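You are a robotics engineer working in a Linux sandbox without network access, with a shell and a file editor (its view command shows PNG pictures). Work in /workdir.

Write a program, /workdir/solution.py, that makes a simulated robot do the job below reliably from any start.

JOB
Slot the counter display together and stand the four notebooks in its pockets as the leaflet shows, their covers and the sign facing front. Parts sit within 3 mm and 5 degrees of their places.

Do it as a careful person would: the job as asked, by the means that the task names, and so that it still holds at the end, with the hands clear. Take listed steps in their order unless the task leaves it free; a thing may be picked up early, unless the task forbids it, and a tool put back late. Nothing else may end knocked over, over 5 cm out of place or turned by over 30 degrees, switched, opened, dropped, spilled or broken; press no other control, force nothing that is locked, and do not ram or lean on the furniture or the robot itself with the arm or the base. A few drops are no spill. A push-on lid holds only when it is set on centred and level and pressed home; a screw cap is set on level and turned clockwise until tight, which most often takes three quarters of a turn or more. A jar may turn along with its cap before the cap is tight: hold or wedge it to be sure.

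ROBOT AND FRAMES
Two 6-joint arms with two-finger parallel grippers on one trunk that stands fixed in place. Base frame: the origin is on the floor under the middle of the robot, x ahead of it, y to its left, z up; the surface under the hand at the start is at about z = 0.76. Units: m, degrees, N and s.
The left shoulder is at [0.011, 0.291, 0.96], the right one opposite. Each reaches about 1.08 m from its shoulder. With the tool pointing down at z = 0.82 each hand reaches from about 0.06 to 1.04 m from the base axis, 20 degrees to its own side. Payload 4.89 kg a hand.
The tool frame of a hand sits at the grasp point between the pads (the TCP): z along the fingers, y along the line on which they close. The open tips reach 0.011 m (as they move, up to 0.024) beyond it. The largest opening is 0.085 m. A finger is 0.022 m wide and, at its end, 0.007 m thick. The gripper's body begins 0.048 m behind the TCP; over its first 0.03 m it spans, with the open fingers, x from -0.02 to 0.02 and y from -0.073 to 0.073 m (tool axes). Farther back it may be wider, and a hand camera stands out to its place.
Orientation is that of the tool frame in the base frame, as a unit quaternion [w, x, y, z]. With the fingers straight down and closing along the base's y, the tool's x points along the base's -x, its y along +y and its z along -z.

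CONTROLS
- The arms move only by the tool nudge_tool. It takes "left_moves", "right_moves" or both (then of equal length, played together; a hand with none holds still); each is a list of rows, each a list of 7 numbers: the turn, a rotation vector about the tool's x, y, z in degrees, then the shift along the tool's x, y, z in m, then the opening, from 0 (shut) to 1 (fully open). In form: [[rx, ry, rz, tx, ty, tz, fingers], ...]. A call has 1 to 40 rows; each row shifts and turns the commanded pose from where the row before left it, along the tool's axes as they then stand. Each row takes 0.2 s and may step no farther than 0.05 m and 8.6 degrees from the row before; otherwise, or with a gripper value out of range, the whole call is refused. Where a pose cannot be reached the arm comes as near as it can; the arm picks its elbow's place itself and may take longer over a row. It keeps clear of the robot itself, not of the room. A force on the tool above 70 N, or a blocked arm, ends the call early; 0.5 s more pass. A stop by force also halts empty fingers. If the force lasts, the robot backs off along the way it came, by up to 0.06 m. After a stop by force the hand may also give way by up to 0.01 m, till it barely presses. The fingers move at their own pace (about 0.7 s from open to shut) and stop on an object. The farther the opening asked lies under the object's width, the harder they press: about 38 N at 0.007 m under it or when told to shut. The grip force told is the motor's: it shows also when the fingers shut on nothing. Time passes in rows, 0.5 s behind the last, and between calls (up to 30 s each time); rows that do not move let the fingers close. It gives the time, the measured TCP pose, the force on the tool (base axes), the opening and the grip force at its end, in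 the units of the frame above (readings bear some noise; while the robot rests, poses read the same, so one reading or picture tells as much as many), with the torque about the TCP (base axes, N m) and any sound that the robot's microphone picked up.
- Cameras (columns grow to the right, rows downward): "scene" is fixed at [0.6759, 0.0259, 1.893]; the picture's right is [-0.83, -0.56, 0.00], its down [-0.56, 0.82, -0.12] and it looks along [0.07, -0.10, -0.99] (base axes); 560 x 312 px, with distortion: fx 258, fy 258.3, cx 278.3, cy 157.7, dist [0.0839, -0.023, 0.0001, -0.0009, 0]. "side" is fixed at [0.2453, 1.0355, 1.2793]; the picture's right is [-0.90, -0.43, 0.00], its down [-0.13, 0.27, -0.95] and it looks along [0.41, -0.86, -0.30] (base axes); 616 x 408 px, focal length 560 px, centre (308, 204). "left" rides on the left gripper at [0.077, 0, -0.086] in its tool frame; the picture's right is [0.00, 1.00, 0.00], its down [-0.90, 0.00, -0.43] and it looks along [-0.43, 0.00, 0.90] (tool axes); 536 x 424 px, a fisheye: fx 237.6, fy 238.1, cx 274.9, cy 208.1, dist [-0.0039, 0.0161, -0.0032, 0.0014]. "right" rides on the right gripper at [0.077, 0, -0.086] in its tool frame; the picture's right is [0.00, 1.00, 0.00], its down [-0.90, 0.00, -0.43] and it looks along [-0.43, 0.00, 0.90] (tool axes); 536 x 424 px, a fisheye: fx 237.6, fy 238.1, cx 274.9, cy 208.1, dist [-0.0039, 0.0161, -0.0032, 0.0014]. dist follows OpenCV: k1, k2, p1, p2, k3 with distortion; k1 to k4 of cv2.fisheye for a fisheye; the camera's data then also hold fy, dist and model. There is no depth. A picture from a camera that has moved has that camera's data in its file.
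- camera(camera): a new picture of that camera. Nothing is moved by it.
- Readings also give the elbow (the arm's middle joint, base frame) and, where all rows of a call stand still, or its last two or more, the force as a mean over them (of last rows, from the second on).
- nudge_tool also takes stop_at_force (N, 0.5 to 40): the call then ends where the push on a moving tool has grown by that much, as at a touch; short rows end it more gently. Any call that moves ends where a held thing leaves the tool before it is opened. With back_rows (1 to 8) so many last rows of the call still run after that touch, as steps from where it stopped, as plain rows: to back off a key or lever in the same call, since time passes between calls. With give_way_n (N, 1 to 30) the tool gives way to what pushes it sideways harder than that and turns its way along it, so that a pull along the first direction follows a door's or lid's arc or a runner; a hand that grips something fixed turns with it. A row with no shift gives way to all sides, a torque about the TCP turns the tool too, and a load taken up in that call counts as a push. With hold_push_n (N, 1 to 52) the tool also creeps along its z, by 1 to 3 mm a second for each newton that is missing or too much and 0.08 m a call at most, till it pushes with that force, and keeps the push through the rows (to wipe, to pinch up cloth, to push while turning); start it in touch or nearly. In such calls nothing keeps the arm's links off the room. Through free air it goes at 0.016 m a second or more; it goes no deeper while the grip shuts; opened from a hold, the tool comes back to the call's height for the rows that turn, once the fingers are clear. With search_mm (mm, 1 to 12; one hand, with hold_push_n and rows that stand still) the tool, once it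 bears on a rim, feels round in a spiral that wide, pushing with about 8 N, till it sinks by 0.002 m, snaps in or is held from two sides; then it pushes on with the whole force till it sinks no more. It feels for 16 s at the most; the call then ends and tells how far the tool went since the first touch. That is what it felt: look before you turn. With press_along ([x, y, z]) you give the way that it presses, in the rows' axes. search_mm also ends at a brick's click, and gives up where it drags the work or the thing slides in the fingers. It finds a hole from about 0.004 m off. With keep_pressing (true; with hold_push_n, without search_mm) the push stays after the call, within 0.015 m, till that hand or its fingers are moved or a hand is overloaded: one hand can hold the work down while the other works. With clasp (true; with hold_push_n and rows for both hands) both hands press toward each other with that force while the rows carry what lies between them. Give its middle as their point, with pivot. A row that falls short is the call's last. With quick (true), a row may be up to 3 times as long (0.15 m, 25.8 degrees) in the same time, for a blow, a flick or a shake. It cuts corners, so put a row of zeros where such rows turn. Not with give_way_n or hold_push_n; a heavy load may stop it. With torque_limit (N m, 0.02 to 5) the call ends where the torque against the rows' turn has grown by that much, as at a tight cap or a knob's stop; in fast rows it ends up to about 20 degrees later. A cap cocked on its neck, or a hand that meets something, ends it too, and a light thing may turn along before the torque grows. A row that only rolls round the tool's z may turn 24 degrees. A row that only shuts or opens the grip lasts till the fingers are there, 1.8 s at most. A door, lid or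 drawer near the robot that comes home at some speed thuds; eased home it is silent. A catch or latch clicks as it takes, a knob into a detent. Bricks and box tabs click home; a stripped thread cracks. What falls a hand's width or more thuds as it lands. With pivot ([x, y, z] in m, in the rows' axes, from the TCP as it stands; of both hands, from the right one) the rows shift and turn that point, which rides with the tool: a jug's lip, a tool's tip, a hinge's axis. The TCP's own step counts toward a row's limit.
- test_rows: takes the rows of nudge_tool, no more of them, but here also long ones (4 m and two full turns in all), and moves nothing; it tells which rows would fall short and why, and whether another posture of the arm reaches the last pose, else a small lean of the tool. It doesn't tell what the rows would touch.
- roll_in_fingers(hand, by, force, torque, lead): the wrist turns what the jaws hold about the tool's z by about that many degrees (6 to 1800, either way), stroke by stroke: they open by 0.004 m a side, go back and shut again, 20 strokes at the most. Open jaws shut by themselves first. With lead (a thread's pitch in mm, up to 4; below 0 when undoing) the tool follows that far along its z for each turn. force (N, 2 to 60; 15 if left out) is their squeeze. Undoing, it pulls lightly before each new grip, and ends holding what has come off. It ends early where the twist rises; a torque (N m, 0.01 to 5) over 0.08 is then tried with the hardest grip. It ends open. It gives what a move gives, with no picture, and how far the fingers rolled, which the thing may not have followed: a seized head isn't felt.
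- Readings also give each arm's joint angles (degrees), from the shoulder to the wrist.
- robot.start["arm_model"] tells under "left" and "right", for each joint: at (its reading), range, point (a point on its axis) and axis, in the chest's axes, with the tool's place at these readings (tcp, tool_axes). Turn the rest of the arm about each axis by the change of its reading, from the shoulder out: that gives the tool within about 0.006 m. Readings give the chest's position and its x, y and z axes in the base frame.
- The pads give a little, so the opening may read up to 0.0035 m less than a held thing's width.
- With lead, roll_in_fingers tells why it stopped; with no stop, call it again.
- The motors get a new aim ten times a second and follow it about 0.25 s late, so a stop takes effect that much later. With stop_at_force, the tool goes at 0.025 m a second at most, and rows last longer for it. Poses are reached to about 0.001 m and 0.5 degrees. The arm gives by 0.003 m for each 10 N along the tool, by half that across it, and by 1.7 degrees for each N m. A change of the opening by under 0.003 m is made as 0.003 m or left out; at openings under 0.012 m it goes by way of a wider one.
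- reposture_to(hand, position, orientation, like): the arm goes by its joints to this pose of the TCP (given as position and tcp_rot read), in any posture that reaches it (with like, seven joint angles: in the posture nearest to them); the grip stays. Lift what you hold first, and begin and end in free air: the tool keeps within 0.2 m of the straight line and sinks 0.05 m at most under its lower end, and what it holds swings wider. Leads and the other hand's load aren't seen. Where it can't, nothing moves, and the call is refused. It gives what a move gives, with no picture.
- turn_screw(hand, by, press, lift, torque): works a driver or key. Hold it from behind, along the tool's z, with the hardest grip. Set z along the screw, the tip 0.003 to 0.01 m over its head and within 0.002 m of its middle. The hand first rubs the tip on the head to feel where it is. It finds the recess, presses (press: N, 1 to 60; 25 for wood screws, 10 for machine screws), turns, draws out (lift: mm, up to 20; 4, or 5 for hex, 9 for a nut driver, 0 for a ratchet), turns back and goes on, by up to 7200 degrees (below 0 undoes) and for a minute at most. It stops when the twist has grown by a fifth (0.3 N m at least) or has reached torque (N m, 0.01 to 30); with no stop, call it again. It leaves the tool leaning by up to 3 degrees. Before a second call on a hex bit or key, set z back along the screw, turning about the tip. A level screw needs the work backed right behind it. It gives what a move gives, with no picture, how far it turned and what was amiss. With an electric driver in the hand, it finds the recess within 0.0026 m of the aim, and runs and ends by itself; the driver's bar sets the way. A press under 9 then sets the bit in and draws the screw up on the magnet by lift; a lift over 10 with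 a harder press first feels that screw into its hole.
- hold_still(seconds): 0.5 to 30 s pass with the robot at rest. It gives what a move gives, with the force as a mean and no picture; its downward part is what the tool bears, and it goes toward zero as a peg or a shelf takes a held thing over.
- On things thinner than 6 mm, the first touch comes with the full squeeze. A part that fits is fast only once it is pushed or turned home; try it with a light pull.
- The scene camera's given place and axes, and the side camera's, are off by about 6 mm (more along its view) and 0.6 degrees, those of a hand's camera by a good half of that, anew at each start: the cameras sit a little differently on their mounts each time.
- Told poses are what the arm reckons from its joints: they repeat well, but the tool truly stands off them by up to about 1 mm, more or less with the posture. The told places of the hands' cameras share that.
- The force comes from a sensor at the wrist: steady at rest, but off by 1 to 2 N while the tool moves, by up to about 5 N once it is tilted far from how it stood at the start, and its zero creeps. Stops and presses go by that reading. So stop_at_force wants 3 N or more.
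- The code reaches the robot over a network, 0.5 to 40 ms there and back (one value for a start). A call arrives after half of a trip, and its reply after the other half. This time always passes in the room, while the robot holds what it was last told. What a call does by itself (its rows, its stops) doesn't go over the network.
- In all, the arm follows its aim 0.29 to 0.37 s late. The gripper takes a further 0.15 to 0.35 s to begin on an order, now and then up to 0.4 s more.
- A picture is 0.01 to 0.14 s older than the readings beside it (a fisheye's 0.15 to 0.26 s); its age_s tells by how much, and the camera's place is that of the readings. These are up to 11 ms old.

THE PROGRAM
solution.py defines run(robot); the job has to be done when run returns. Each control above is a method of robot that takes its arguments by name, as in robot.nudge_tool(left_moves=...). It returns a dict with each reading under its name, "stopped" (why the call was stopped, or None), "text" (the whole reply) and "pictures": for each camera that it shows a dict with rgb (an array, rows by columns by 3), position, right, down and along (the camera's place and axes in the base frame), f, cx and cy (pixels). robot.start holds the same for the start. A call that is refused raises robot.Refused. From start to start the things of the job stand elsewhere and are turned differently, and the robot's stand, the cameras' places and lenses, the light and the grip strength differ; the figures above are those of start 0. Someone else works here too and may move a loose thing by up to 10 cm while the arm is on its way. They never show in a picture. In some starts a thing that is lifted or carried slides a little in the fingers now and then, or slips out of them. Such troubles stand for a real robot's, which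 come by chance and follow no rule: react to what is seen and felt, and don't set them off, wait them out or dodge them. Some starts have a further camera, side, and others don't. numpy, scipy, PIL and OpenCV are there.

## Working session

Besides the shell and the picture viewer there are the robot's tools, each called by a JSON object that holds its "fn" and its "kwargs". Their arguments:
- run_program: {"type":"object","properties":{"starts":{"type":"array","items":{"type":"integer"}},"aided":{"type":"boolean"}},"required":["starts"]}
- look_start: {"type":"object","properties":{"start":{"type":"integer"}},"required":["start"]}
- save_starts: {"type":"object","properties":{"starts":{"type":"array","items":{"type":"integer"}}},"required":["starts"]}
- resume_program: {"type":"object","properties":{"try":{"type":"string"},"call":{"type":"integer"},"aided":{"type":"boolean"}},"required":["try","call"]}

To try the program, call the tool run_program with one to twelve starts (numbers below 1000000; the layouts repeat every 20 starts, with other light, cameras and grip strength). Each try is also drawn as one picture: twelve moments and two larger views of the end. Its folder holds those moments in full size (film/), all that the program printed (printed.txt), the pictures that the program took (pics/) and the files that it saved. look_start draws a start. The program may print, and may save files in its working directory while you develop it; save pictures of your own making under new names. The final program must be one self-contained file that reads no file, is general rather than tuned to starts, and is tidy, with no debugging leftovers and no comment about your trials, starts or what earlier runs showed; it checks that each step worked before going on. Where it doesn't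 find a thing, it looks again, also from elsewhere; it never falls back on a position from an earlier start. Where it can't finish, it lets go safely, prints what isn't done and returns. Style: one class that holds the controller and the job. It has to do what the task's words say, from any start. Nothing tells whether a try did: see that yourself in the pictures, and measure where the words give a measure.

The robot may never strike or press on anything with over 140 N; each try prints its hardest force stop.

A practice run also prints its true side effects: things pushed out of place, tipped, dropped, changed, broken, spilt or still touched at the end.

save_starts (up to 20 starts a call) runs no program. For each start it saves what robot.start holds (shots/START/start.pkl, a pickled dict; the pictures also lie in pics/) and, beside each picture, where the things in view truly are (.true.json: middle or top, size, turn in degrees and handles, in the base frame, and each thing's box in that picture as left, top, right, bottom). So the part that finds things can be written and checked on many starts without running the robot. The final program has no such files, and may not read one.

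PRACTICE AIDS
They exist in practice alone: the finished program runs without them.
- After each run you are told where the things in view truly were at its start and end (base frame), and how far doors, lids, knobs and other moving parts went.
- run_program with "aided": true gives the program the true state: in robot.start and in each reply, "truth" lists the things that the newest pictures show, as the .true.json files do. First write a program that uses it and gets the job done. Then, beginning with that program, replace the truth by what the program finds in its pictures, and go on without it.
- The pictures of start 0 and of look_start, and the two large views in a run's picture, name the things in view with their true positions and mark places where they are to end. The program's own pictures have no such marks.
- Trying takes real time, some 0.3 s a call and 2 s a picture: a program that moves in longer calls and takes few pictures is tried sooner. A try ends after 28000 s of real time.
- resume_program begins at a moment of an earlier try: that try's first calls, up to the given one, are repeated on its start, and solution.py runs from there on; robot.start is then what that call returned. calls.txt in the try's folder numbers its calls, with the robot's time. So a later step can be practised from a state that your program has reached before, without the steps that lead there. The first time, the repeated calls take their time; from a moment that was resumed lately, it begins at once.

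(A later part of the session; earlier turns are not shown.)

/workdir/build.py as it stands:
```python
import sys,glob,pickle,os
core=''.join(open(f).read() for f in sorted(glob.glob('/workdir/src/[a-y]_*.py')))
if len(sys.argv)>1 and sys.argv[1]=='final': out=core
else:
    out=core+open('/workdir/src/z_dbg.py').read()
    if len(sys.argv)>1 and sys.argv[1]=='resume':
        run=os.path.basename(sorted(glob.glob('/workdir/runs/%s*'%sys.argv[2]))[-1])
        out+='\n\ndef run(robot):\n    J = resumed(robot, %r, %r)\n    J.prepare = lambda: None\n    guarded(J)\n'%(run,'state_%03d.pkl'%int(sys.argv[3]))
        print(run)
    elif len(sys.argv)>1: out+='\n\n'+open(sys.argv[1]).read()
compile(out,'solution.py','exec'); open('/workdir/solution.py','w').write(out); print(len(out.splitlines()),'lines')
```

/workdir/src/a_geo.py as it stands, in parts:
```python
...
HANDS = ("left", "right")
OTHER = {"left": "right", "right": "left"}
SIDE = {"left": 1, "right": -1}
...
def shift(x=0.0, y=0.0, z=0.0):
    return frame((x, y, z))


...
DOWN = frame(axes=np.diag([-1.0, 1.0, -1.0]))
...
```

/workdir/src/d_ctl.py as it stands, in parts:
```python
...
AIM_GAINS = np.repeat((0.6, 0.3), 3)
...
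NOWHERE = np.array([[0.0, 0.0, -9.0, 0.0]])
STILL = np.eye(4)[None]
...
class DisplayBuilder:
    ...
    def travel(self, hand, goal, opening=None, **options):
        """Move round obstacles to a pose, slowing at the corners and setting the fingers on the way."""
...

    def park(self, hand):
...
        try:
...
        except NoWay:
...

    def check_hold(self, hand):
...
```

```bash
cd /workdir && python3 - <<'E'
import re
s=open('src/d_ctl.py').read()
old='''    def park(self, hand):
        self.travel(hand, shift(0.45, 0.36 * SIDE[hand], 1.12) @ DOWN)
'''
new='''    def park(self, hand):
        """Take a hand aside; if it is boxed in, the other one makes room first."""
        try:
            self.travel(hand, PARKED[hand])
        except NoWay:
            self.travel(OTHER[hand], PARKED[OTHER[hand]])
            self.travel(hand, PARKED[hand])
'''
assert old in s
s=s.replace(old,new).replace('''NOWHERE = np.array''','''PARKED = {hand: shift(0.45, 0.36 * SIDE[hand], 1.12) @ DOWN for hand in HANDS}
NOWHERE = np.array''')
open('src/d_ctl.py','w').write(s)
E
python3 t_plan.py 11 3
```

```text
11 [ 0.75 -0.03]  R12,-7/0 c0.1|v0.40/260 R12,-7/0 c0.1|v0.45/269 R6,-15/0 c0.1|v0.44/509 L20,0/0 c0.3|v0.23/334 L20,3/0 c0.6|v0.21/407 [sign L0,0/0 c0.0] L0,3/0 c0.6|v0.20/448 R0,0/0 c0.1|v0.29/511 R0,0/0f c0.1|v0.27/471 R0,0/0 c0.3|v0.43/578 R0,0/0f c0.3|v0.51/461 L-20,-36/15 c0.3|v0.28/533 calls 231 rows 2870 ease 13 44s
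3 [0.75 0.02]  R12,-7/15 c0.3|v0.43/78 R12,-7/0 c0.1|v0.45/276 R6,-15/0 c0.1|v0.46/456 L20,0/0 c0.4|v0.18/354 L20,3/0 c0.7|v0.21/355 [sign L0,-47/0f c0.3] L0,3/0 c0.6|v0.21/407 R0,0/0 c0.1|v0.29/511 R0,-11/0f c0.1|v0.27/471 R0,0/0 c0.3|v0.43/577 R12,0/0f c0.8|v0.42/579 L0,-15/15f c0.2|v0.27/534 calls 228 rows 2989 ease 10 35s
```

```bash
cd /workdir && python3 build.py
```

```text
1799 lines
```

{"fn": "run_program", "kwargs": {"starts": [1,3,4,6,7,10,11,12], "aided": true}}

```text
start 1: the program ran to its end; ended at 142 s after 48 calls; force stops 0; side effects: none; picture: runs/015_start1/film.png
truly, at the start (base frame, m): plywood cheek middle [0.716, -0.226, 0.816], turned -121.0 degrees; plywood cheek middle [0.695, -0.26, 0.816], turned -121.0 degrees; plywood cheek middle [0.674, -0.294, 0.816], turned -121.0 degrees; low cross panel middle [0.63, 0.297, 0.795], turned -91.0 degrees; medium cross panel middle [0.68, 0.296, 0.808], turned -91.0 degrees; tall cross panel middle [0.73, 0.295, 0.82], turned -91.0 degrees; display sign middle [0.777, 0.294, 0.881], turned -91.0 degrees; green display notebook middle [0.739, -0.404, 0.841], turned -107.0 degrees; purple display notebook middle [0.787, -0.419, 0.841], turned -107.0 degrees; red display notebook middle [0.834, -0.434, 0.841], turned -107.0 degrees; orange display notebook middle [0.882, -0.449, 0.841], turned -107.0 degrees; display base middle [0.75, -0.03, 0.785], turned -90.0 degrees; panel holder middle [0.705, 0.295, 0.775], turned -91.0 degrees; cheek holder middle [0.695, -0.26, 0.773], turned -121.0 degrees; notebook holder middle [0.811, -0.426, 0.781], turned -107.0 degrees
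truly, at the end (base frame, m): plywood cheek middle [0.836, -0.24, 0.762], turned -87.0 degrees; plywood cheek middle [0.695, -0.261, 0.816], turned -121.0 degrees; plywood cheek middle [0.674, -0.295, 0.816], turned -121.0 degrees; low cross panel middle [0.63, 0.297, 0.795], turned -91.0 degrees; medium cross panel middle [0.68, 0.296, 0.808], turned -91.0 degrees; tall cross panel middle [0.73, 0.295, 0.82], turned -91.0 degrees; display sign middle [0.777, 0.294, 0.881], turned -91.0 degrees; green display notebook middle [0.739, -0.404, 0.841], turned -107.0 degrees; purple display notebook middle [0.787, -0.419, 0.841], turned -107.0 degrees; red display notebook middle [0.834, -0.434, 0.841], turned -107.0 degrees; orange display notebook middle [0.882, -0.449, 0.841], turned -107.0 degrees; cheek holder middle [0.695, -0.261, 0.773], turned -121.0 degrees; display base middle [0.75, -0.03, 0.785], turned -90.0 degrees; notebook holder middle [0.811, -0.426, 0.781], turned -107.0 degrees; leaflet middle [1.012, -0.029, 0.893], turned -92.0 degrees; panel holder middle [0.705, 0.295, 0.775], turned -91.0 degrees
[ 47  112s] !!! FAIL RuntimeError('the left cheek left the fingers')
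the left cheek left the fingers; trying again
[ 47  112s] !!! FAIL LookupError('the left cheek is lost')
the left cheek is lost; trying again
[ 47  112s] !!! FAIL LookupError('the left cheek is lost')
the left cheek is lost; trying again
[ 47  112s] !!! FAIL LookupError('the left cheek is lost')
Giving up: the left cheek is lost.
the right hand finds no free way
Not in place: left cheek, middle cheek, right cheek, low panel, medium panel, tall panel, green notebook, red notebook, purple notebook, orange notebook, sign
[ 48  112s] END

start 3: the program ran to its end; ended at 904 s after 351 calls; force stops 0; side effects: none; picture: runs/015_start3/film.png
truly, at the start (base frame, m): plywood cheek middle [0.754, -0.147, 0.816], turned -91.0 degrees; plywood cheek middle [0.753, -0.187, 0.816], turned -91.0 degrees; plywood cheek middle [0.753, -0.227, 0.816], turned -91.0 degrees; low cross panel middle [0.574, 0.33, 0.795], turned -95.0 degrees; medium cross panel middle [0.624, 0.326, 0.808], turned -95.0 degrees; tall cross panel middle [0.674, 0.321, 0.82], turned -95.0 degrees; display sign middle [0.721, 0.316, 0.881], turned -95.0 degrees; green display notebook middle [0.773, -0.376, 0.841], turned -74.0 degrees; purple display notebook middle [0.821, -0.362, 0.841], turned -74.0 degrees; red display notebook middle [0.869, -0.348, 0.841], turned -74.0 degrees; orange display notebook middle [0.917, -0.334, 0.841], turned -74.0 degrees; panel holder middle [0.649, 0.323, 0.775], turned -95.0 degrees; display base middle [0.75, 0.02, 0.785], turned -90.0 degrees
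truly, at the end (base frame, m): plywood cheek middle [0.75, 0.122, 0.812], turned -90.0 degrees; plywood cheek middle [0.75, 0.019, 0.812], turned -90.0 degrees; plywood cheek middle [0.75, -0.084, 0.812], turned -90.0 degrees; low cross panel middle [0.718, 0.02, 0.808], turned -90.0 degrees; medium cross panel middle [0.734, 0.02, 0.822], turned -90.0 degrees; tall cross panel middle [0.75, 0.019, 0.833], turned -90.0 degrees; display sign middle [0.574, 0.331, 0.88], turned -96.0 degrees; green display notebook middle [0.726, -0.031, 0.853], turned -90.0 degrees; purple display notebook middle [0.741, -0.031, 0.883], turned -90.0 degrees; red display notebook middle [0.726, 0.071, 0.853], turned -90.0 degrees; orange display notebook middle [0.845, 0.041, 0.775], turned 177.0 degrees; panel holder middle [0.649, 0.323, 0.775], turned -95.0 degrees
[349  893s] !!! FAIL RuntimeError('the orange notebook left the fingers')
the orange notebook left the fingers; trying again
[349  893s] !!! FAIL LookupError('the orange notebook is lost')
the orange notebook is lost; trying again
[349  893s] !!! FAIL LookupError('the orange notebook is lost')
the orange notebook is lost; trying again
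[349  893s] !!! FAIL LookupError('the orange notebook is lost')
Giving up: the orange notebook is lost.
Not in place: orange notebook, sign
[351  904s] END

start 4: the program ran to its end; ended at 684 s after 274 calls; force stops 0; side effects: display tall is still touched; picture: runs/015_start4/film.png
truly, at the start (base frame, m): plywood cheek middle [0.695, -0.102, 0.816], turned -101.0 degrees; plywood cheek middle [0.688, -0.141, 0.816], turned -101.0 degrees; plywood cheek middle [0.68, -0.181, 0.816], turned -101.0 degrees; low cross panel middle [0.624, 0.401, 0.795], turned -108.0 degrees; medium cross panel middle [0.672, 0.385, 0.808], turned -108.0 degrees; tall cross panel middle [0.719, 0.37, 0.82], turned -108.0 degrees; display sign middle [0.764, 0.356, 0.881], turned -108.0 degrees; green display notebook middle [0.815, -0.297, 0.841], turned -114.0 degrees; purple display notebook middle [0.861, -0.317, 0.841], turned -114.0 degrees; red display notebook middle [0.906, -0.338, 0.841], turned -114.0 degrees; orange display notebook middle [0.952, -0.359, 0.841], turned -114.0 degrees; cheek holder middle [0.688, -0.141, 0.773], turned -101.0 degrees; notebook holder middle [0.883, -0.328, 0.781], turned -114.0 degrees; panel holder middle [0.696, 0.378, 0.775], turned -108.0 degrees; display base middle [0.8, 0.07, 0.785], turned -90.0 degrees
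truly, at the end (base frame, m): plywood cheek middle [0.858, 0.086, 0.813], turned -112.0 degrees; plywood cheek middle [0.817, -0.009, 0.812], turned -113.0 degrees; plywood cheek middle [0.776, -0.104, 0.812], turned -113.0 degrees; low cross panel middle [0.788, 0.004, 0.808], turned -113.0 degrees; medium cross panel middle [0.802, -0.003, 0.82], turned -113.0 degrees; tall cross panel middle [0.809, -0.016, 0.919], turned 145.0 degrees; display sign middle [0.625, 0.401, 0.88], turned -108.0 degrees; green display notebook middle [0.815, -0.297, 0.841], turned -114.0 degrees; purple display notebook middle [0.861, -0.317, 0.841], turned -114.0 degrees; red display notebook middle [0.906, -0.338, 0.841], turned -114.0 degrees; orange display notebook middle [0.952, -0.359, 0.841], turned -114.0 degrees; display base middle [0.817, -0.009, 0.785], turned -113.0 degrees; cheek holder middle [0.672, -0.171, 0.773], turned -109.0 degrees; leaflet middle [1.089, 0.069, 0.893], turned -73.0 degrees; notebook holder middle [0.883, -0.328, 0.781], turned -114.0 degrees; panel holder middle [0.696, 0.378, 0.775], turned -108.0 degrees
[255  643s] ### MOVED display base [0.802, 0.07, 0.785] -90.0 -> [0.791, -0.011, 0.785] -112.0
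[255  643s] ### MOVED cheek holder [0.688, -0.141, 0.773] -101.0 -> [0.673, -0.17, 0.773] -109.0
[259  651s] ### MOVED display base [0.79, -0.014, 0.785] -113.0 -> [0.806, 0.016, 0.785] -106.0
[263  660s] ### MOVED display base [0.805, 0.016, 0.785] -105.0 -> [0.817, -0.009, 0.785] -113.0
[273  683s] !!! FAIL RuntimeError('the tall panel does not go home')
the tall panel does not go home; trying again
[273  683s] !!! FAIL AttributeError("'types.SimpleNamespace' object has no attribute 'hand'")
[274  683s] END

start 6: the program ran to its end; ended at 1108 s after 430 calls; force stops 0; side effects: none; picture: runs/015_start6/film.png
truly, at the start (base frame, m): plywood cheek middle [0.643, -0.174, 0.816], turned -92.0 degrees; plywood cheek middle [0.642, -0.214, 0.816], turned -92.0 degrees; plywood cheek middle [0.641, -0.254, 0.816], turned -92.0 degrees; low cross panel middle [0.665, 0.323, 0.795], turned -85.0 degrees; medium cross panel middle [0.714, 0.327, 0.808], turned -85.0 degrees; tall cross panel middle [0.764, 0.332, 0.82], turned -85.0 degrees; display sign middle [0.811, 0.336, 0.881], turned -85.0 degrees; green display notebook middle [0.719, -0.391, 0.841], turned -88.0 degrees; purple display notebook middle [0.769, -0.389, 0.841], turned -88.0 degrees; red display notebook middle [0.819, -0.387, 0.841], turned -88.0 degrees; orange display notebook middle [0.868, -0.386, 0.841], turned -88.0 degrees; notebook holder middle [0.794, -0.388, 0.781], turned -88.0 degrees; cheek holder middle [0.642, -0.214, 0.773], turned -92.0 degrees; panel holder middle [0.739, 0.33, 0.775], turned -85.0 degrees; display base middle [0.75, 0.02, 0.785], turned -90.0 degrees
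truly, at the end (base frame, m): plywood cheek middle [0.751, 0.123, 0.812], turned -90.0 degrees; plywood cheek middle [0.751, 0.021, 0.812], turned -90.0 degrees; plywood cheek middle [0.751, -0.083, 0.812], turned -90.0 degrees; low cross panel middle [0.719, 0.021, 0.81], turned -90.0 degrees; medium cross panel middle [0.735, 0.02, 0.822], turned -90.0 degrees; tall cross panel middle [0.751, 0.02, 0.834], turned -90.0 degrees; display sign middle [0.781, 0.02, 0.893], turned -90.0 degrees; green display notebook middle [0.728, -0.032, 0.853], turned -90.0 degrees; purple display notebook middle [0.743, -0.03, 0.883], turned -90.0 degrees; red display notebook middle [0.728, 0.072, 0.853], turned -90.0 degrees; orange display notebook middle [0.744, 0.072, 0.883], turned -90.0 degrees; cheek holder middle [0.642, -0.216, 0.773], turned -93.0 degrees
The display is complete.
[430 1108s] END

start 7: the program ran to its end; ended at 1060 s after 434 calls; force stops 0; side effects: none; picture: runs/015_start7/film.png
truly, at the start (base frame, m): plywood cheek middle [0.721, -0.057, 0.816], turned -75.0 degrees; plywood cheek middle [0.732, -0.095, 0.816], turned -75.0 degrees; plywood cheek middle [0.743, -0.134, 0.816], turned -75.0 degrees; low cross panel middle [0.531, 0.427, 0.795], turned -88.0 degrees; medium cross panel middle [0.581, 0.429, 0.808], turned -88.0 degrees; tall cross panel middle [0.631, 0.431, 0.82], turned -88.0 degrees; display sign middle [0.678, 0.433, 0.881], turned -88.0 degrees; green display notebook middle [0.591, -0.236, 0.841], turned -99.0 degrees; purple display notebook middle [0.64, -0.245, 0.841], turned -99.0 degrees; red display notebook middle [0.69, -0.253, 0.841], turned -99.0 degrees; orange display notebook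 middle [0.739, -0.261, 0.841], turned -99.0 degrees; panel holder middle [0.606, 0.43, 0.775], turned -88.0 degrees; notebook holder middle [0.665, -0.249, 0.781], turned -99.0 degrees; display base middle [0.7, 0.12, 0.785], turned -90.0 degrees; cheek holder middle [0.732, -0.095, 0.773], turned -75.0 degrees
truly, at the end (base frame, m): plywood cheek middle [0.7, 0.223, 0.812], turned -90.0 degrees; plywood cheek middle [0.7, 0.12, 0.812], turned -90.0 degrees; plywood cheek middle [0.7, 0.017, 0.812], turned -90.0 degrees; low cross panel middle [0.668, 0.12, 0.809], turned -90.0 degrees; medium cross panel middle [0.685, 0.12, 0.821], turned -90.0 degrees; tall cross panel middle [0.701, 0.12, 0.835], turned -90.0 degrees; display sign middle [0.731, 0.12, 0.893], turned -90.0 degrees; green display notebook middle [0.675, 0.069, 0.853], turned -90.0 degrees; purple display notebook middle [0.692, 0.069, 0.883], turned -90.0 degrees; red display notebook middle [0.676, 0.17, 0.853], turned -90.0 degrees; orange display notebook middle [0.692, 0.172, 0.883], turned -90.0 degrees; panel holder middle [0.605, 0.43, 0.775], turned -87.0 degrees; notebook holder middle [0.665, -0.249, 0.781], turned -99.0 degrees
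[278  700s] !!! get_past True
[366  906s] !!! get_past True
[383  944s] !!! FAIL RuntimeError('the fingers missed the sign')
the fingers missed the sign; trying again
[391  956s] !!! FAIL RuntimeError('the fingers missed the sign')
the fingers missed the sign; trying again
[399  969s] !!! FAIL RuntimeError('the fingers missed the sign')
the fingers missed the sign; trying again
The display is complete.
[434 1060s] END

start 10: the program ran to its end; ended at 1126 s after 454 calls; force stops 0; side effects: none; picture: runs/015_start10/film.png
truly, at the start (base frame, m): plywood cheek middle [0.709, -0.16, 0.816], turned -75.0 degrees; plywood cheek middle [0.719, -0.198, 0.816], turned -75.0 degrees; plywood cheek middle [0.73, -0.237, 0.816], turned -75.0 degrees; low cross panel middle [0.703, 0.303, 0.795], turned -61.0 degrees; medium cross panel middle [0.747, 0.327, 0.808], turned -61.0 degrees; tall cross panel middle [0.79, 0.352, 0.82], turned -61.0 degrees; display sign middle [0.831, 0.375, 0.881], turned -61.0 degrees; green display notebook middle [0.695, -0.389, 0.841], turned -80.0 degrees; purple display notebook middle [0.744, -0.38, 0.841], turned -80.0 degrees; red display notebook middle [0.793, -0.372, 0.841], turned -80.0 degrees; orange display notebook middle [0.842, -0.363, 0.841], turned -80.0 degrees; cheek holder middle [0.719, -0.198, 0.773], turned -75.0 degrees; panel holder middle [0.769, 0.34, 0.775], turned -61.0 degrees
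truly, at the end (base frame, m): plywood cheek middle [0.733, -0.009, 0.812], turned -35.0 degrees; plywood cheek middle [0.818, -0.068, 0.812], turned -35.0 degrees; plywood cheek middle [0.902, -0.126, 0.812], turned -35.0 degrees; low cross panel middle [0.799, -0.094, 0.808], turned -35.0 degrees; medium cross panel middle [0.808, -0.081, 0.82], turned -35.0 degrees; tall cross panel middle [0.818, -0.067, 0.833], turned -35.0 degrees; display sign middle [0.835, -0.043, 0.893], turned -35.0 degrees; green display notebook middle [0.846, -0.117, 0.853], turned -35.0 degrees; purple display notebook middle [0.855, -0.099, 0.883], turned -35.0 degrees; red display notebook middle [0.761, -0.059, 0.853], turned -35.0 degrees; orange display notebook middle [0.771, -0.044, 0.883], turned -35.0 degrees
[226  555s] !!! FAIL RuntimeError('the sign does not sit right')
the sign does not sit right; trying again
[283  676s] ### MOVED display base [0.8, 0.021, 0.785] -90.0 -> [0.822, 0.085, 0.805] -36.0
[285  681s] ### MOVED display base [0.822, 0.085, 0.805] -36.0 -> [0.821, 0.087, 0.785] -36.0
[286  683s] ### MOVED display base [0.821, 0.087, 0.785] -36.0 -> [0.819, 0.088, 0.805] -35.0
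[287  686s] ### MOVED display base [0.819, 0.088, 0.805] -35.0 -> [0.819, -0.072, 0.8] -35.0
[288  689s] ### MOVED display base [0.819, -0.072, 0.8] -35.0 -> [0.819, -0.072, 0.785] -35.0
[289  690s] ### MOVED display base [0.819, -0.072, 0.785] -35.0 -> [0.818, -0.071, 0.806] -35.0
[290  693s] ### MOVED display base [0.818, -0.071, 0.806] -35.0 -> [0.818, -0.068, 0.785] -35.0
[295  704s] !!! FAIL RuntimeError('the tall panel does not sit right')
the tall panel does not sit right; trying again
The display is complete.
[454 1126s] END

start 11: the program ran to its end; ended at 518 s after 205 calls; force stops 0; side effects: none; picture: runs/015_start11/film.png
truly, at the start (base frame, m): plywood cheek middle [0.806, -0.231, 0.816], turned -111.0 degrees; plywood cheek middle [0.791, -0.268, 0.816], turned -111.0 degrees; plywood cheek middle [0.777, -0.306, 0.816], turned -111.0 degrees; low cross panel middle [0.55, 0.244, 0.795], turned -64.0 degrees; medium cross panel middle [0.595, 0.266, 0.808], turned -64.0 degrees; tall cross panel middle [0.64, 0.288, 0.82], turned -64.0 degrees; display sign middle [0.682, 0.309, 0.881], turned -64.0 degrees; green display notebook middle [0.745, -0.448, 0.841], turned -84.0 degrees; purple display notebook middle [0.795, -0.443, 0.841], turned -84.0 degrees; red display notebook middle [0.844, -0.437, 0.841], turned -84.0 degrees; orange display notebook middle [0.894, -0.432, 0.841], turned -84.0 degrees; panel holder middle [0.618, 0.277, 0.775], turned -64.0 degrees; display base middle [0.75, -0.03, 0.785], turned -90.0 degrees; cheek holder middle [0.791, -0.268, 0.773], turned -111.0 degrees; notebook holder middle [0.819, -0.44, 0.781], turned -84.0 degrees
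truly, at the end (base frame, m): plywood cheek middle [0.75, 0.072, 0.812], turned -90.0 degrees; plywood cheek middle [0.75, -0.031, 0.812], turned -90.0 degrees; plywood cheek middle [0.75, -0.134, 0.812], turned -90.0 degrees; low cross panel middle [0.718, -0.03, 0.809], turned -90.0 degrees; medium cross panel middle [0.734, -0.03, 0.82], turned -90.0 degrees; tall cross panel middle [0.64, 0.288, 0.82], turned -64.0 degrees; display sign middle [0.688, 0.314, 0.88], turned -64.0 degrees; green display notebook middle [0.745, -0.448, 0.841], turned -84.0 degrees; purple display notebook middle [0.795, -0.443, 0.841], turned -84.0 degrees; red display notebook middle [0.844, -0.437, 0.841], turned -84.0 degrees; orange display notebook middle [0.894, -0.432, 0.841], turned -84.0 degrees; panel holder middle [0.618, 0.277, 0.775], turned -64.0 degrees
[203  503s] !!! FAIL RuntimeError('the sign left the fingers')
the sign left the fingers; trying again
[203  503s] !!! FAIL LookupError('the sign is lost')
the sign is lost; trying again
[203  503s] !!! FAIL LookupError('the sign is lost')
the sign is lost; trying again
[203  503s] !!! FAIL LookupError('the sign is lost')
Giving up: the sign is lost.
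Not in place: tall panel, green notebook, red notebook, purple notebook, orange notebook, sign
[205  518s] END

start 12: the program ran to its end; ended at 1135 s after 430 calls; force stops 0; side effects: none; picture: runs/015_start12/film.png
truly, at the start (base frame, m): plywood cheek middle [0.757, -0.106, 0.816], turned -96.0 degrees; plywood cheek middle [0.753, -0.146, 0.816], turned -96.0 degrees; plywood cheek middle [0.749, -0.186, 0.816], turned -96.0 degrees; low cross panel middle [0.567, 0.355, 0.795], turned -96.0 degrees; medium cross panel middle [0.616, 0.35, 0.808], turned -96.0 degrees; tall cross panel middle [0.666, 0.344, 0.82], turned -96.0 degrees; display sign middle [0.713, 0.339, 0.881], turned -96.0 degrees; green display notebook middle [0.579, -0.304, 0.841], turned -85.0 degrees; purple display notebook middle [0.629, -0.3, 0.841], turned -85.0 degrees; red display notebook middle [0.679, -0.295, 0.841], turned -85.0 degrees; orange display notebook middle [0.729, -0.291, 0.841], turned -85.0 degrees; panel holder middle [0.641, 0.347, 0.775], turned -96.0 degrees; notebook holder middle [0.654, -0.298, 0.781], turned -85.0 degrees; cheek holder middle [0.753, -0.146, 0.773], turned -96.0 degrees
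truly, at the end (base frame, m): plywood cheek middle [0.75, 0.172, 0.812], turned -90.0 degrees; plywood cheek middle [0.75, 0.069, 0.812], turned -90.0 degrees; plywood cheek middle [0.75, -0.034, 0.812], turned -90.0 degrees; low cross panel middle [0.718, 0.069, 0.808], turned -90.0 degrees; medium cross panel middle [0.734, 0.069, 0.82], turned -90.0 degrees; tall cross panel middle [0.75, 0.069, 0.833], turned -90.0 degrees; display sign middle [0.78, 0.069, 0.893], turned -90.0 degrees; green display notebook middle [0.727, 0.017, 0.853], turned -90.0 degrees; purple display notebook middle [0.743, 0.018, 0.883], turned -90.0 degrees; red display notebook middle [0.726, 0.118, 0.853], turned -90.0 degrees; orange display notebook middle [0.742, 0.121, 0.883], turned -90.0 degrees; panel holder middle [0.641, 0.347, 0.775], turned -96.0 degrees; notebook holder middle [0.654, -0.298, 0.781], turned -85.0 degrees
[389 1026s] !!! get_past True
The display is complete.
[430 1135s] END
```

```bash
cd /workdir && for s in 1 3 11; do echo "== $s"; tail -n 32 runs/015_start$s/log.txt | cut -c1-260 | grep -v final; done
```

```text
== 1
[  6   10s] find panel rack score 0.70 [703.67 288.67 760.  ] -91.0 vs truth [-1.33 -6.33  0.  ] yaw 0.0 tilt 0 case 2
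[  6   10s] find notebook rack score 0.65 [ 805.85 -427.63  760.  ] -109.0  case 3
[  6   10s] find cheek rack score 0.69 [ 691.17 -262.6   760.  ] -32.0 vs truth [-3.83 -2.6  -0.  ] yaw -1.0 tilt 0 case 4
[ 21   51s] calibrate left [ 3.26 -1.19 -5.61] [-0.13  0.18  0.07] base [749.97 -29.59 759.04] sup 0.90  case 5
[ 35   84s] calibrate right [ 0.19  4.43 -2.95] [-0.05  0.29  0.14] base [750.14 -30.91 758.09] sup 0.93  case 6
[ 35   84s] locate panel rack True agree [0.89 0.69] sup [0.69 0.79 0.81 0.77 0.72] moved [-6.27  1.61 -2.48] [ 0.03  0.02 -0.18] vs truth [ 0.37 -0.09 -2.48] yaw -0.2 tilt 0 case 7
[ 35   84s] locate notebook rack True agree [0.83 0.6 ] sup [0.65 0.75 0.63 0.64 0.47] moved [-0.11  4.06 -2.42] [ 0.   -0.04  1.4 ]  case 8
[ 35   84s] locate cheek rack True agree [0.94 0.48] sup [0.5  0.61 0.58 0.52] moved [ 1.23  2.46 -2.14] [-0.   -0.    0.36] vs truth [-1.48 -1.17 -2.14] yaw -0.6 tilt 0 case 9
[ 35   84s] === MOVE left cheek to base right x 12 z -7 lean 0 flip 0 cost 0.14
[ 38   92s] locate cheek rack True agree [0.95 0.56] sup [0.6  0.77 0.64 0.57] moved [-0.48  0.67  0.63] [-0.    0.03  0.03] vs truth [-1.54 -0.35 -1.51] yaw -0.6 tilt 0 case 10
[ 43  104s] locate cheek rack True agree [0.97 0.61] sup [0.51 0.81 0.69 0.69] moved [ 0.21 -0.1   0.3 ] [ 0.03 -0.02 -0.06] vs truth [-1.42 -0.56 -1.21] yaw -0.7 tilt 0 case 11
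[ 46  110s] grip right x 12 z -7 lean 0 flip 0 gap 4.0 force 24.0
[ 47  112s]   send right 12 {} err [-0.07  0.06 -0.55] [ 0.15 -0.23 -0.05] F [ 0.4  0.7 -1.1] gap 0.0 stopped in row 12 (right hand): the held thing left the tool; the commanded pose is now the measured one []
[ 47  112s] !!! FAIL RuntimeError('the left cheek left the fingers')
[ 47  112s] === MOVE left cheek to base right x 6 z -15 lean 0 flip 0 cost 0.08
[ 47  112s] !!! FAIL LookupError('the left cheek is lost')
[ 47  112s] === MOVE left cheek to base right x 6 z -15 lean 0 flip 0 cost 0.08
[ 47  112s] !!! FAIL LookupError('the left cheek is lost')
[ 47  112s] === MOVE left cheek to base right x 6 z -15 lean 0 flip 0 cost 0.08
[ 47  112s] !!! FAIL LookupError('the left cheek is lost')
[ 48  112s] END
== 3
[316  805s] locate notebook rack True agree [0.91 0.77] sup [0.7  0.82 0.79] moved [-0.88 -0.3  -0.96] [0.08 0.05 0.19] vs truth [-0.35  0.92 -0.92] yaw 0.0 tilt 0 case 65
[319  813s] locate notebook rack True agree [0.91 0.73] sup [0.7  0.79 0.81] moved [ 0.6  -0.66  0.72] [-0.12  0.02 -0.04] vs truth [-0.78  0.16 -0.2 ] yaw -0.0 tilt 0 case 66
[322  819s] grip right x 0 z 0 lean 0 flip 0 gap 7.0 force 37.2
[328  837s] hold purple notebook vs seat [ 0.85 -0.33 95.07] [0.   0.1  0.13] | in hand [ 0.41 -0.06 -0.17] [0.12 0.22 0.13] | holder [ 0.03  0.29 -0.28] [ 0.07 -0.07 -0.09] sup 0.74 0.73 case 67
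[331  839s] hold purple notebook vs seat [-0.12  0.67 77.75] [0.11 0.16 0.32] | in hand [ 0.07 -0.01 -0.31] [0.04 0.04 0.11] | holder [-0.28 -0.41 -0.02] [-0.01  0.07 -0.08] sup 0.77 0.75 case 68
[332  842s] lower 4 vs seat [-0.4   0.78 65.95] [-0.05  0.16  0.32] dF [-0.3 -0.1  0.1]
[333  849s] lower 4 vs seat [-1.    0.21  0.05] [0.03 0.24 0.32] dF [-0.1  0.1  1.2]
[337  854s] seated purple notebook True [-0.65  0.27 -0.14] [ 0.32 -0.08  0.12] sup 0.88 vs truth [ 0.57  0.2  -1.06] yaw 0.0 tilt 0 case 69
[337  854s] === MOVE orange notebook to base right x 6 z 0 lean 0 flip 1 cost 0.85
[341  870s] locate notebook rack True agree [0.9  0.73] sup [0.79 0.77] moved [ 0.86  1.3  -0.39] [ 0.12 -0.04 -0.14] vs truth [ 0.66 -0.3  -0.59] yaw -0.2 tilt 0 case 70
[344  878s] locate notebook rack True agree [0.87 0.71] sup [0.66 0.74] moved [0.45 0.46 0.65] [-0.1  -0.02  0.25] vs truth [ 1.27 -0.59  0.06] yaw 0.1 tilt 0 case 71
[347  884s] grip right x 6 z 0 lean 0 flip 1 gap 7.0 force 36.6
[349  893s]   send right 33 {} err [117.32 -73.3   12.38] [ 0.2   0.03 -5.04] F [ 0.   0.5 -0.7] gap 0.0 stopped in row 20 (right hand): the held thing left the tool; the commanded pose is now the measured one []
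[349  893s] !!! FAIL RuntimeError('the orange notebook left the fingers')
[349  893s] === MOVE orange notebook to base right x 0 z 0 lean -30 flip 1 cost 0.56
[349  893s] !!! FAIL LookupError('the orange notebook is lost')
[349  893s] === MOVE orange notebook to base right x 0 z 0 lean -30 flip 1 cost 0.56
[349  893s] !!! FAIL LookupError('the orange notebook is lost')
[349  893s] === MOVE orange notebook to base right x 0 z 0 lean -30 flip 1 cost 0.56
[349  893s] !!! FAIL LookupError('the orange notebook is lost')
[351  904s] END
== 11
[177  434s] hold medium panel vs seat [ 0.09 -0.55 62.47] [-0.01 -0.19  0.01] | in hand [-0.14 -0.28  0.52] [ 0.04 -0.03 -0.  ] | holder [-0.22  0.19  0.15] [0.03 0.03 0.01] sup 0.87 0.88 case 37
[178  437s] lower 4 vs seat [ 0.2  -0.16 50.14] [-0.09 -0.11  0.01] dF [ 0.7 -1.   2.4]
[179  441s] lower 13 vs seat [ 3.39 -0.27 20.89] [ 0.4  -0.75 -0.07] dF [-0.5 -2.5 -3.6]
[180  446s] lower 21 vs seat [ 0.17  0.28 -1.39] [ 0.15 -0.03 -0.07] dF [0.1 2.5 2.3]
[187  465s] press y 47 level -20 force 14 -> -0.3
[190  473s] press y -113 level -20 force 14 -> 0.0
[192  476s] locate base True agree [0.94 0.7 ] sup [0.68 0.87 0.84 0.73 0.75 0.7 ] moved [-0.07  0.05  0.63] [-0.06  0.02  0.03] vs truth [ 0.16 -0.04  0.49] yaw 0.0 tilt 0 case 38
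[192  476s] seated medium panel True [ 0.5  -0.2  -0.18] [-0.48  0.   -0.01] sup 0.85 vs truth [0.28 0.53 0.34] yaw -0.0 tilt 0 case 39
[192  476s] === MOVE sign to panel rack left x 0 z 0 lean 0 flip 0 cost 0.04
[196  486s] locate panel rack True agree [0.92 0.76] sup [0.8  0.78 0.78] moved [-1.21  0.12 -0.41] [-0.12  0.07  0.01] vs truth [-0.77  1.59 -0.95] yaw 0.0 tilt 0 case 40
[199  495s] locate panel rack True agree [0.9  0.76] sup [0.78 0.81 0.81] moved [0.63 0.15 0.26] [-0.03 -0.02  0.01] vs truth [-0.35  1.09 -0.69] yaw 0.0 tilt 0 case 41
[202  500s] grip left x 0 z 0 lean 0 flip 0 gap 4.2 force 24.7
[203  503s]   send left 13 {} err [0.29 0.07 0.37] [-0.12 -0.09 -0.22] F [0.  0.7 0. ] gap 0.0 stopped in row 12 (left hand): the held thing left the tool; the commanded pose is now the measured one []
[203  503s] !!! FAIL RuntimeError('the sign left the fingers')
[203  503s] === MOVE sign to panel rack left x 0 z 0 lean 0 flip 0 cost 0.04
[203  503s] !!! FAIL LookupError('the sign is lost')
[203  503s] === MOVE sign to panel rack left x 0 z 0 lean 0 flip 0 cost 0.04
[203  503s] !!! FAIL LookupError('the sign is lost')
[203  503s] === MOVE sign to panel rack left x 0 z 0 lean 0 flip 0 cost 0.04
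[203  503s] !!! FAIL LookupError('the sign is lost')
[205  518s] END
```

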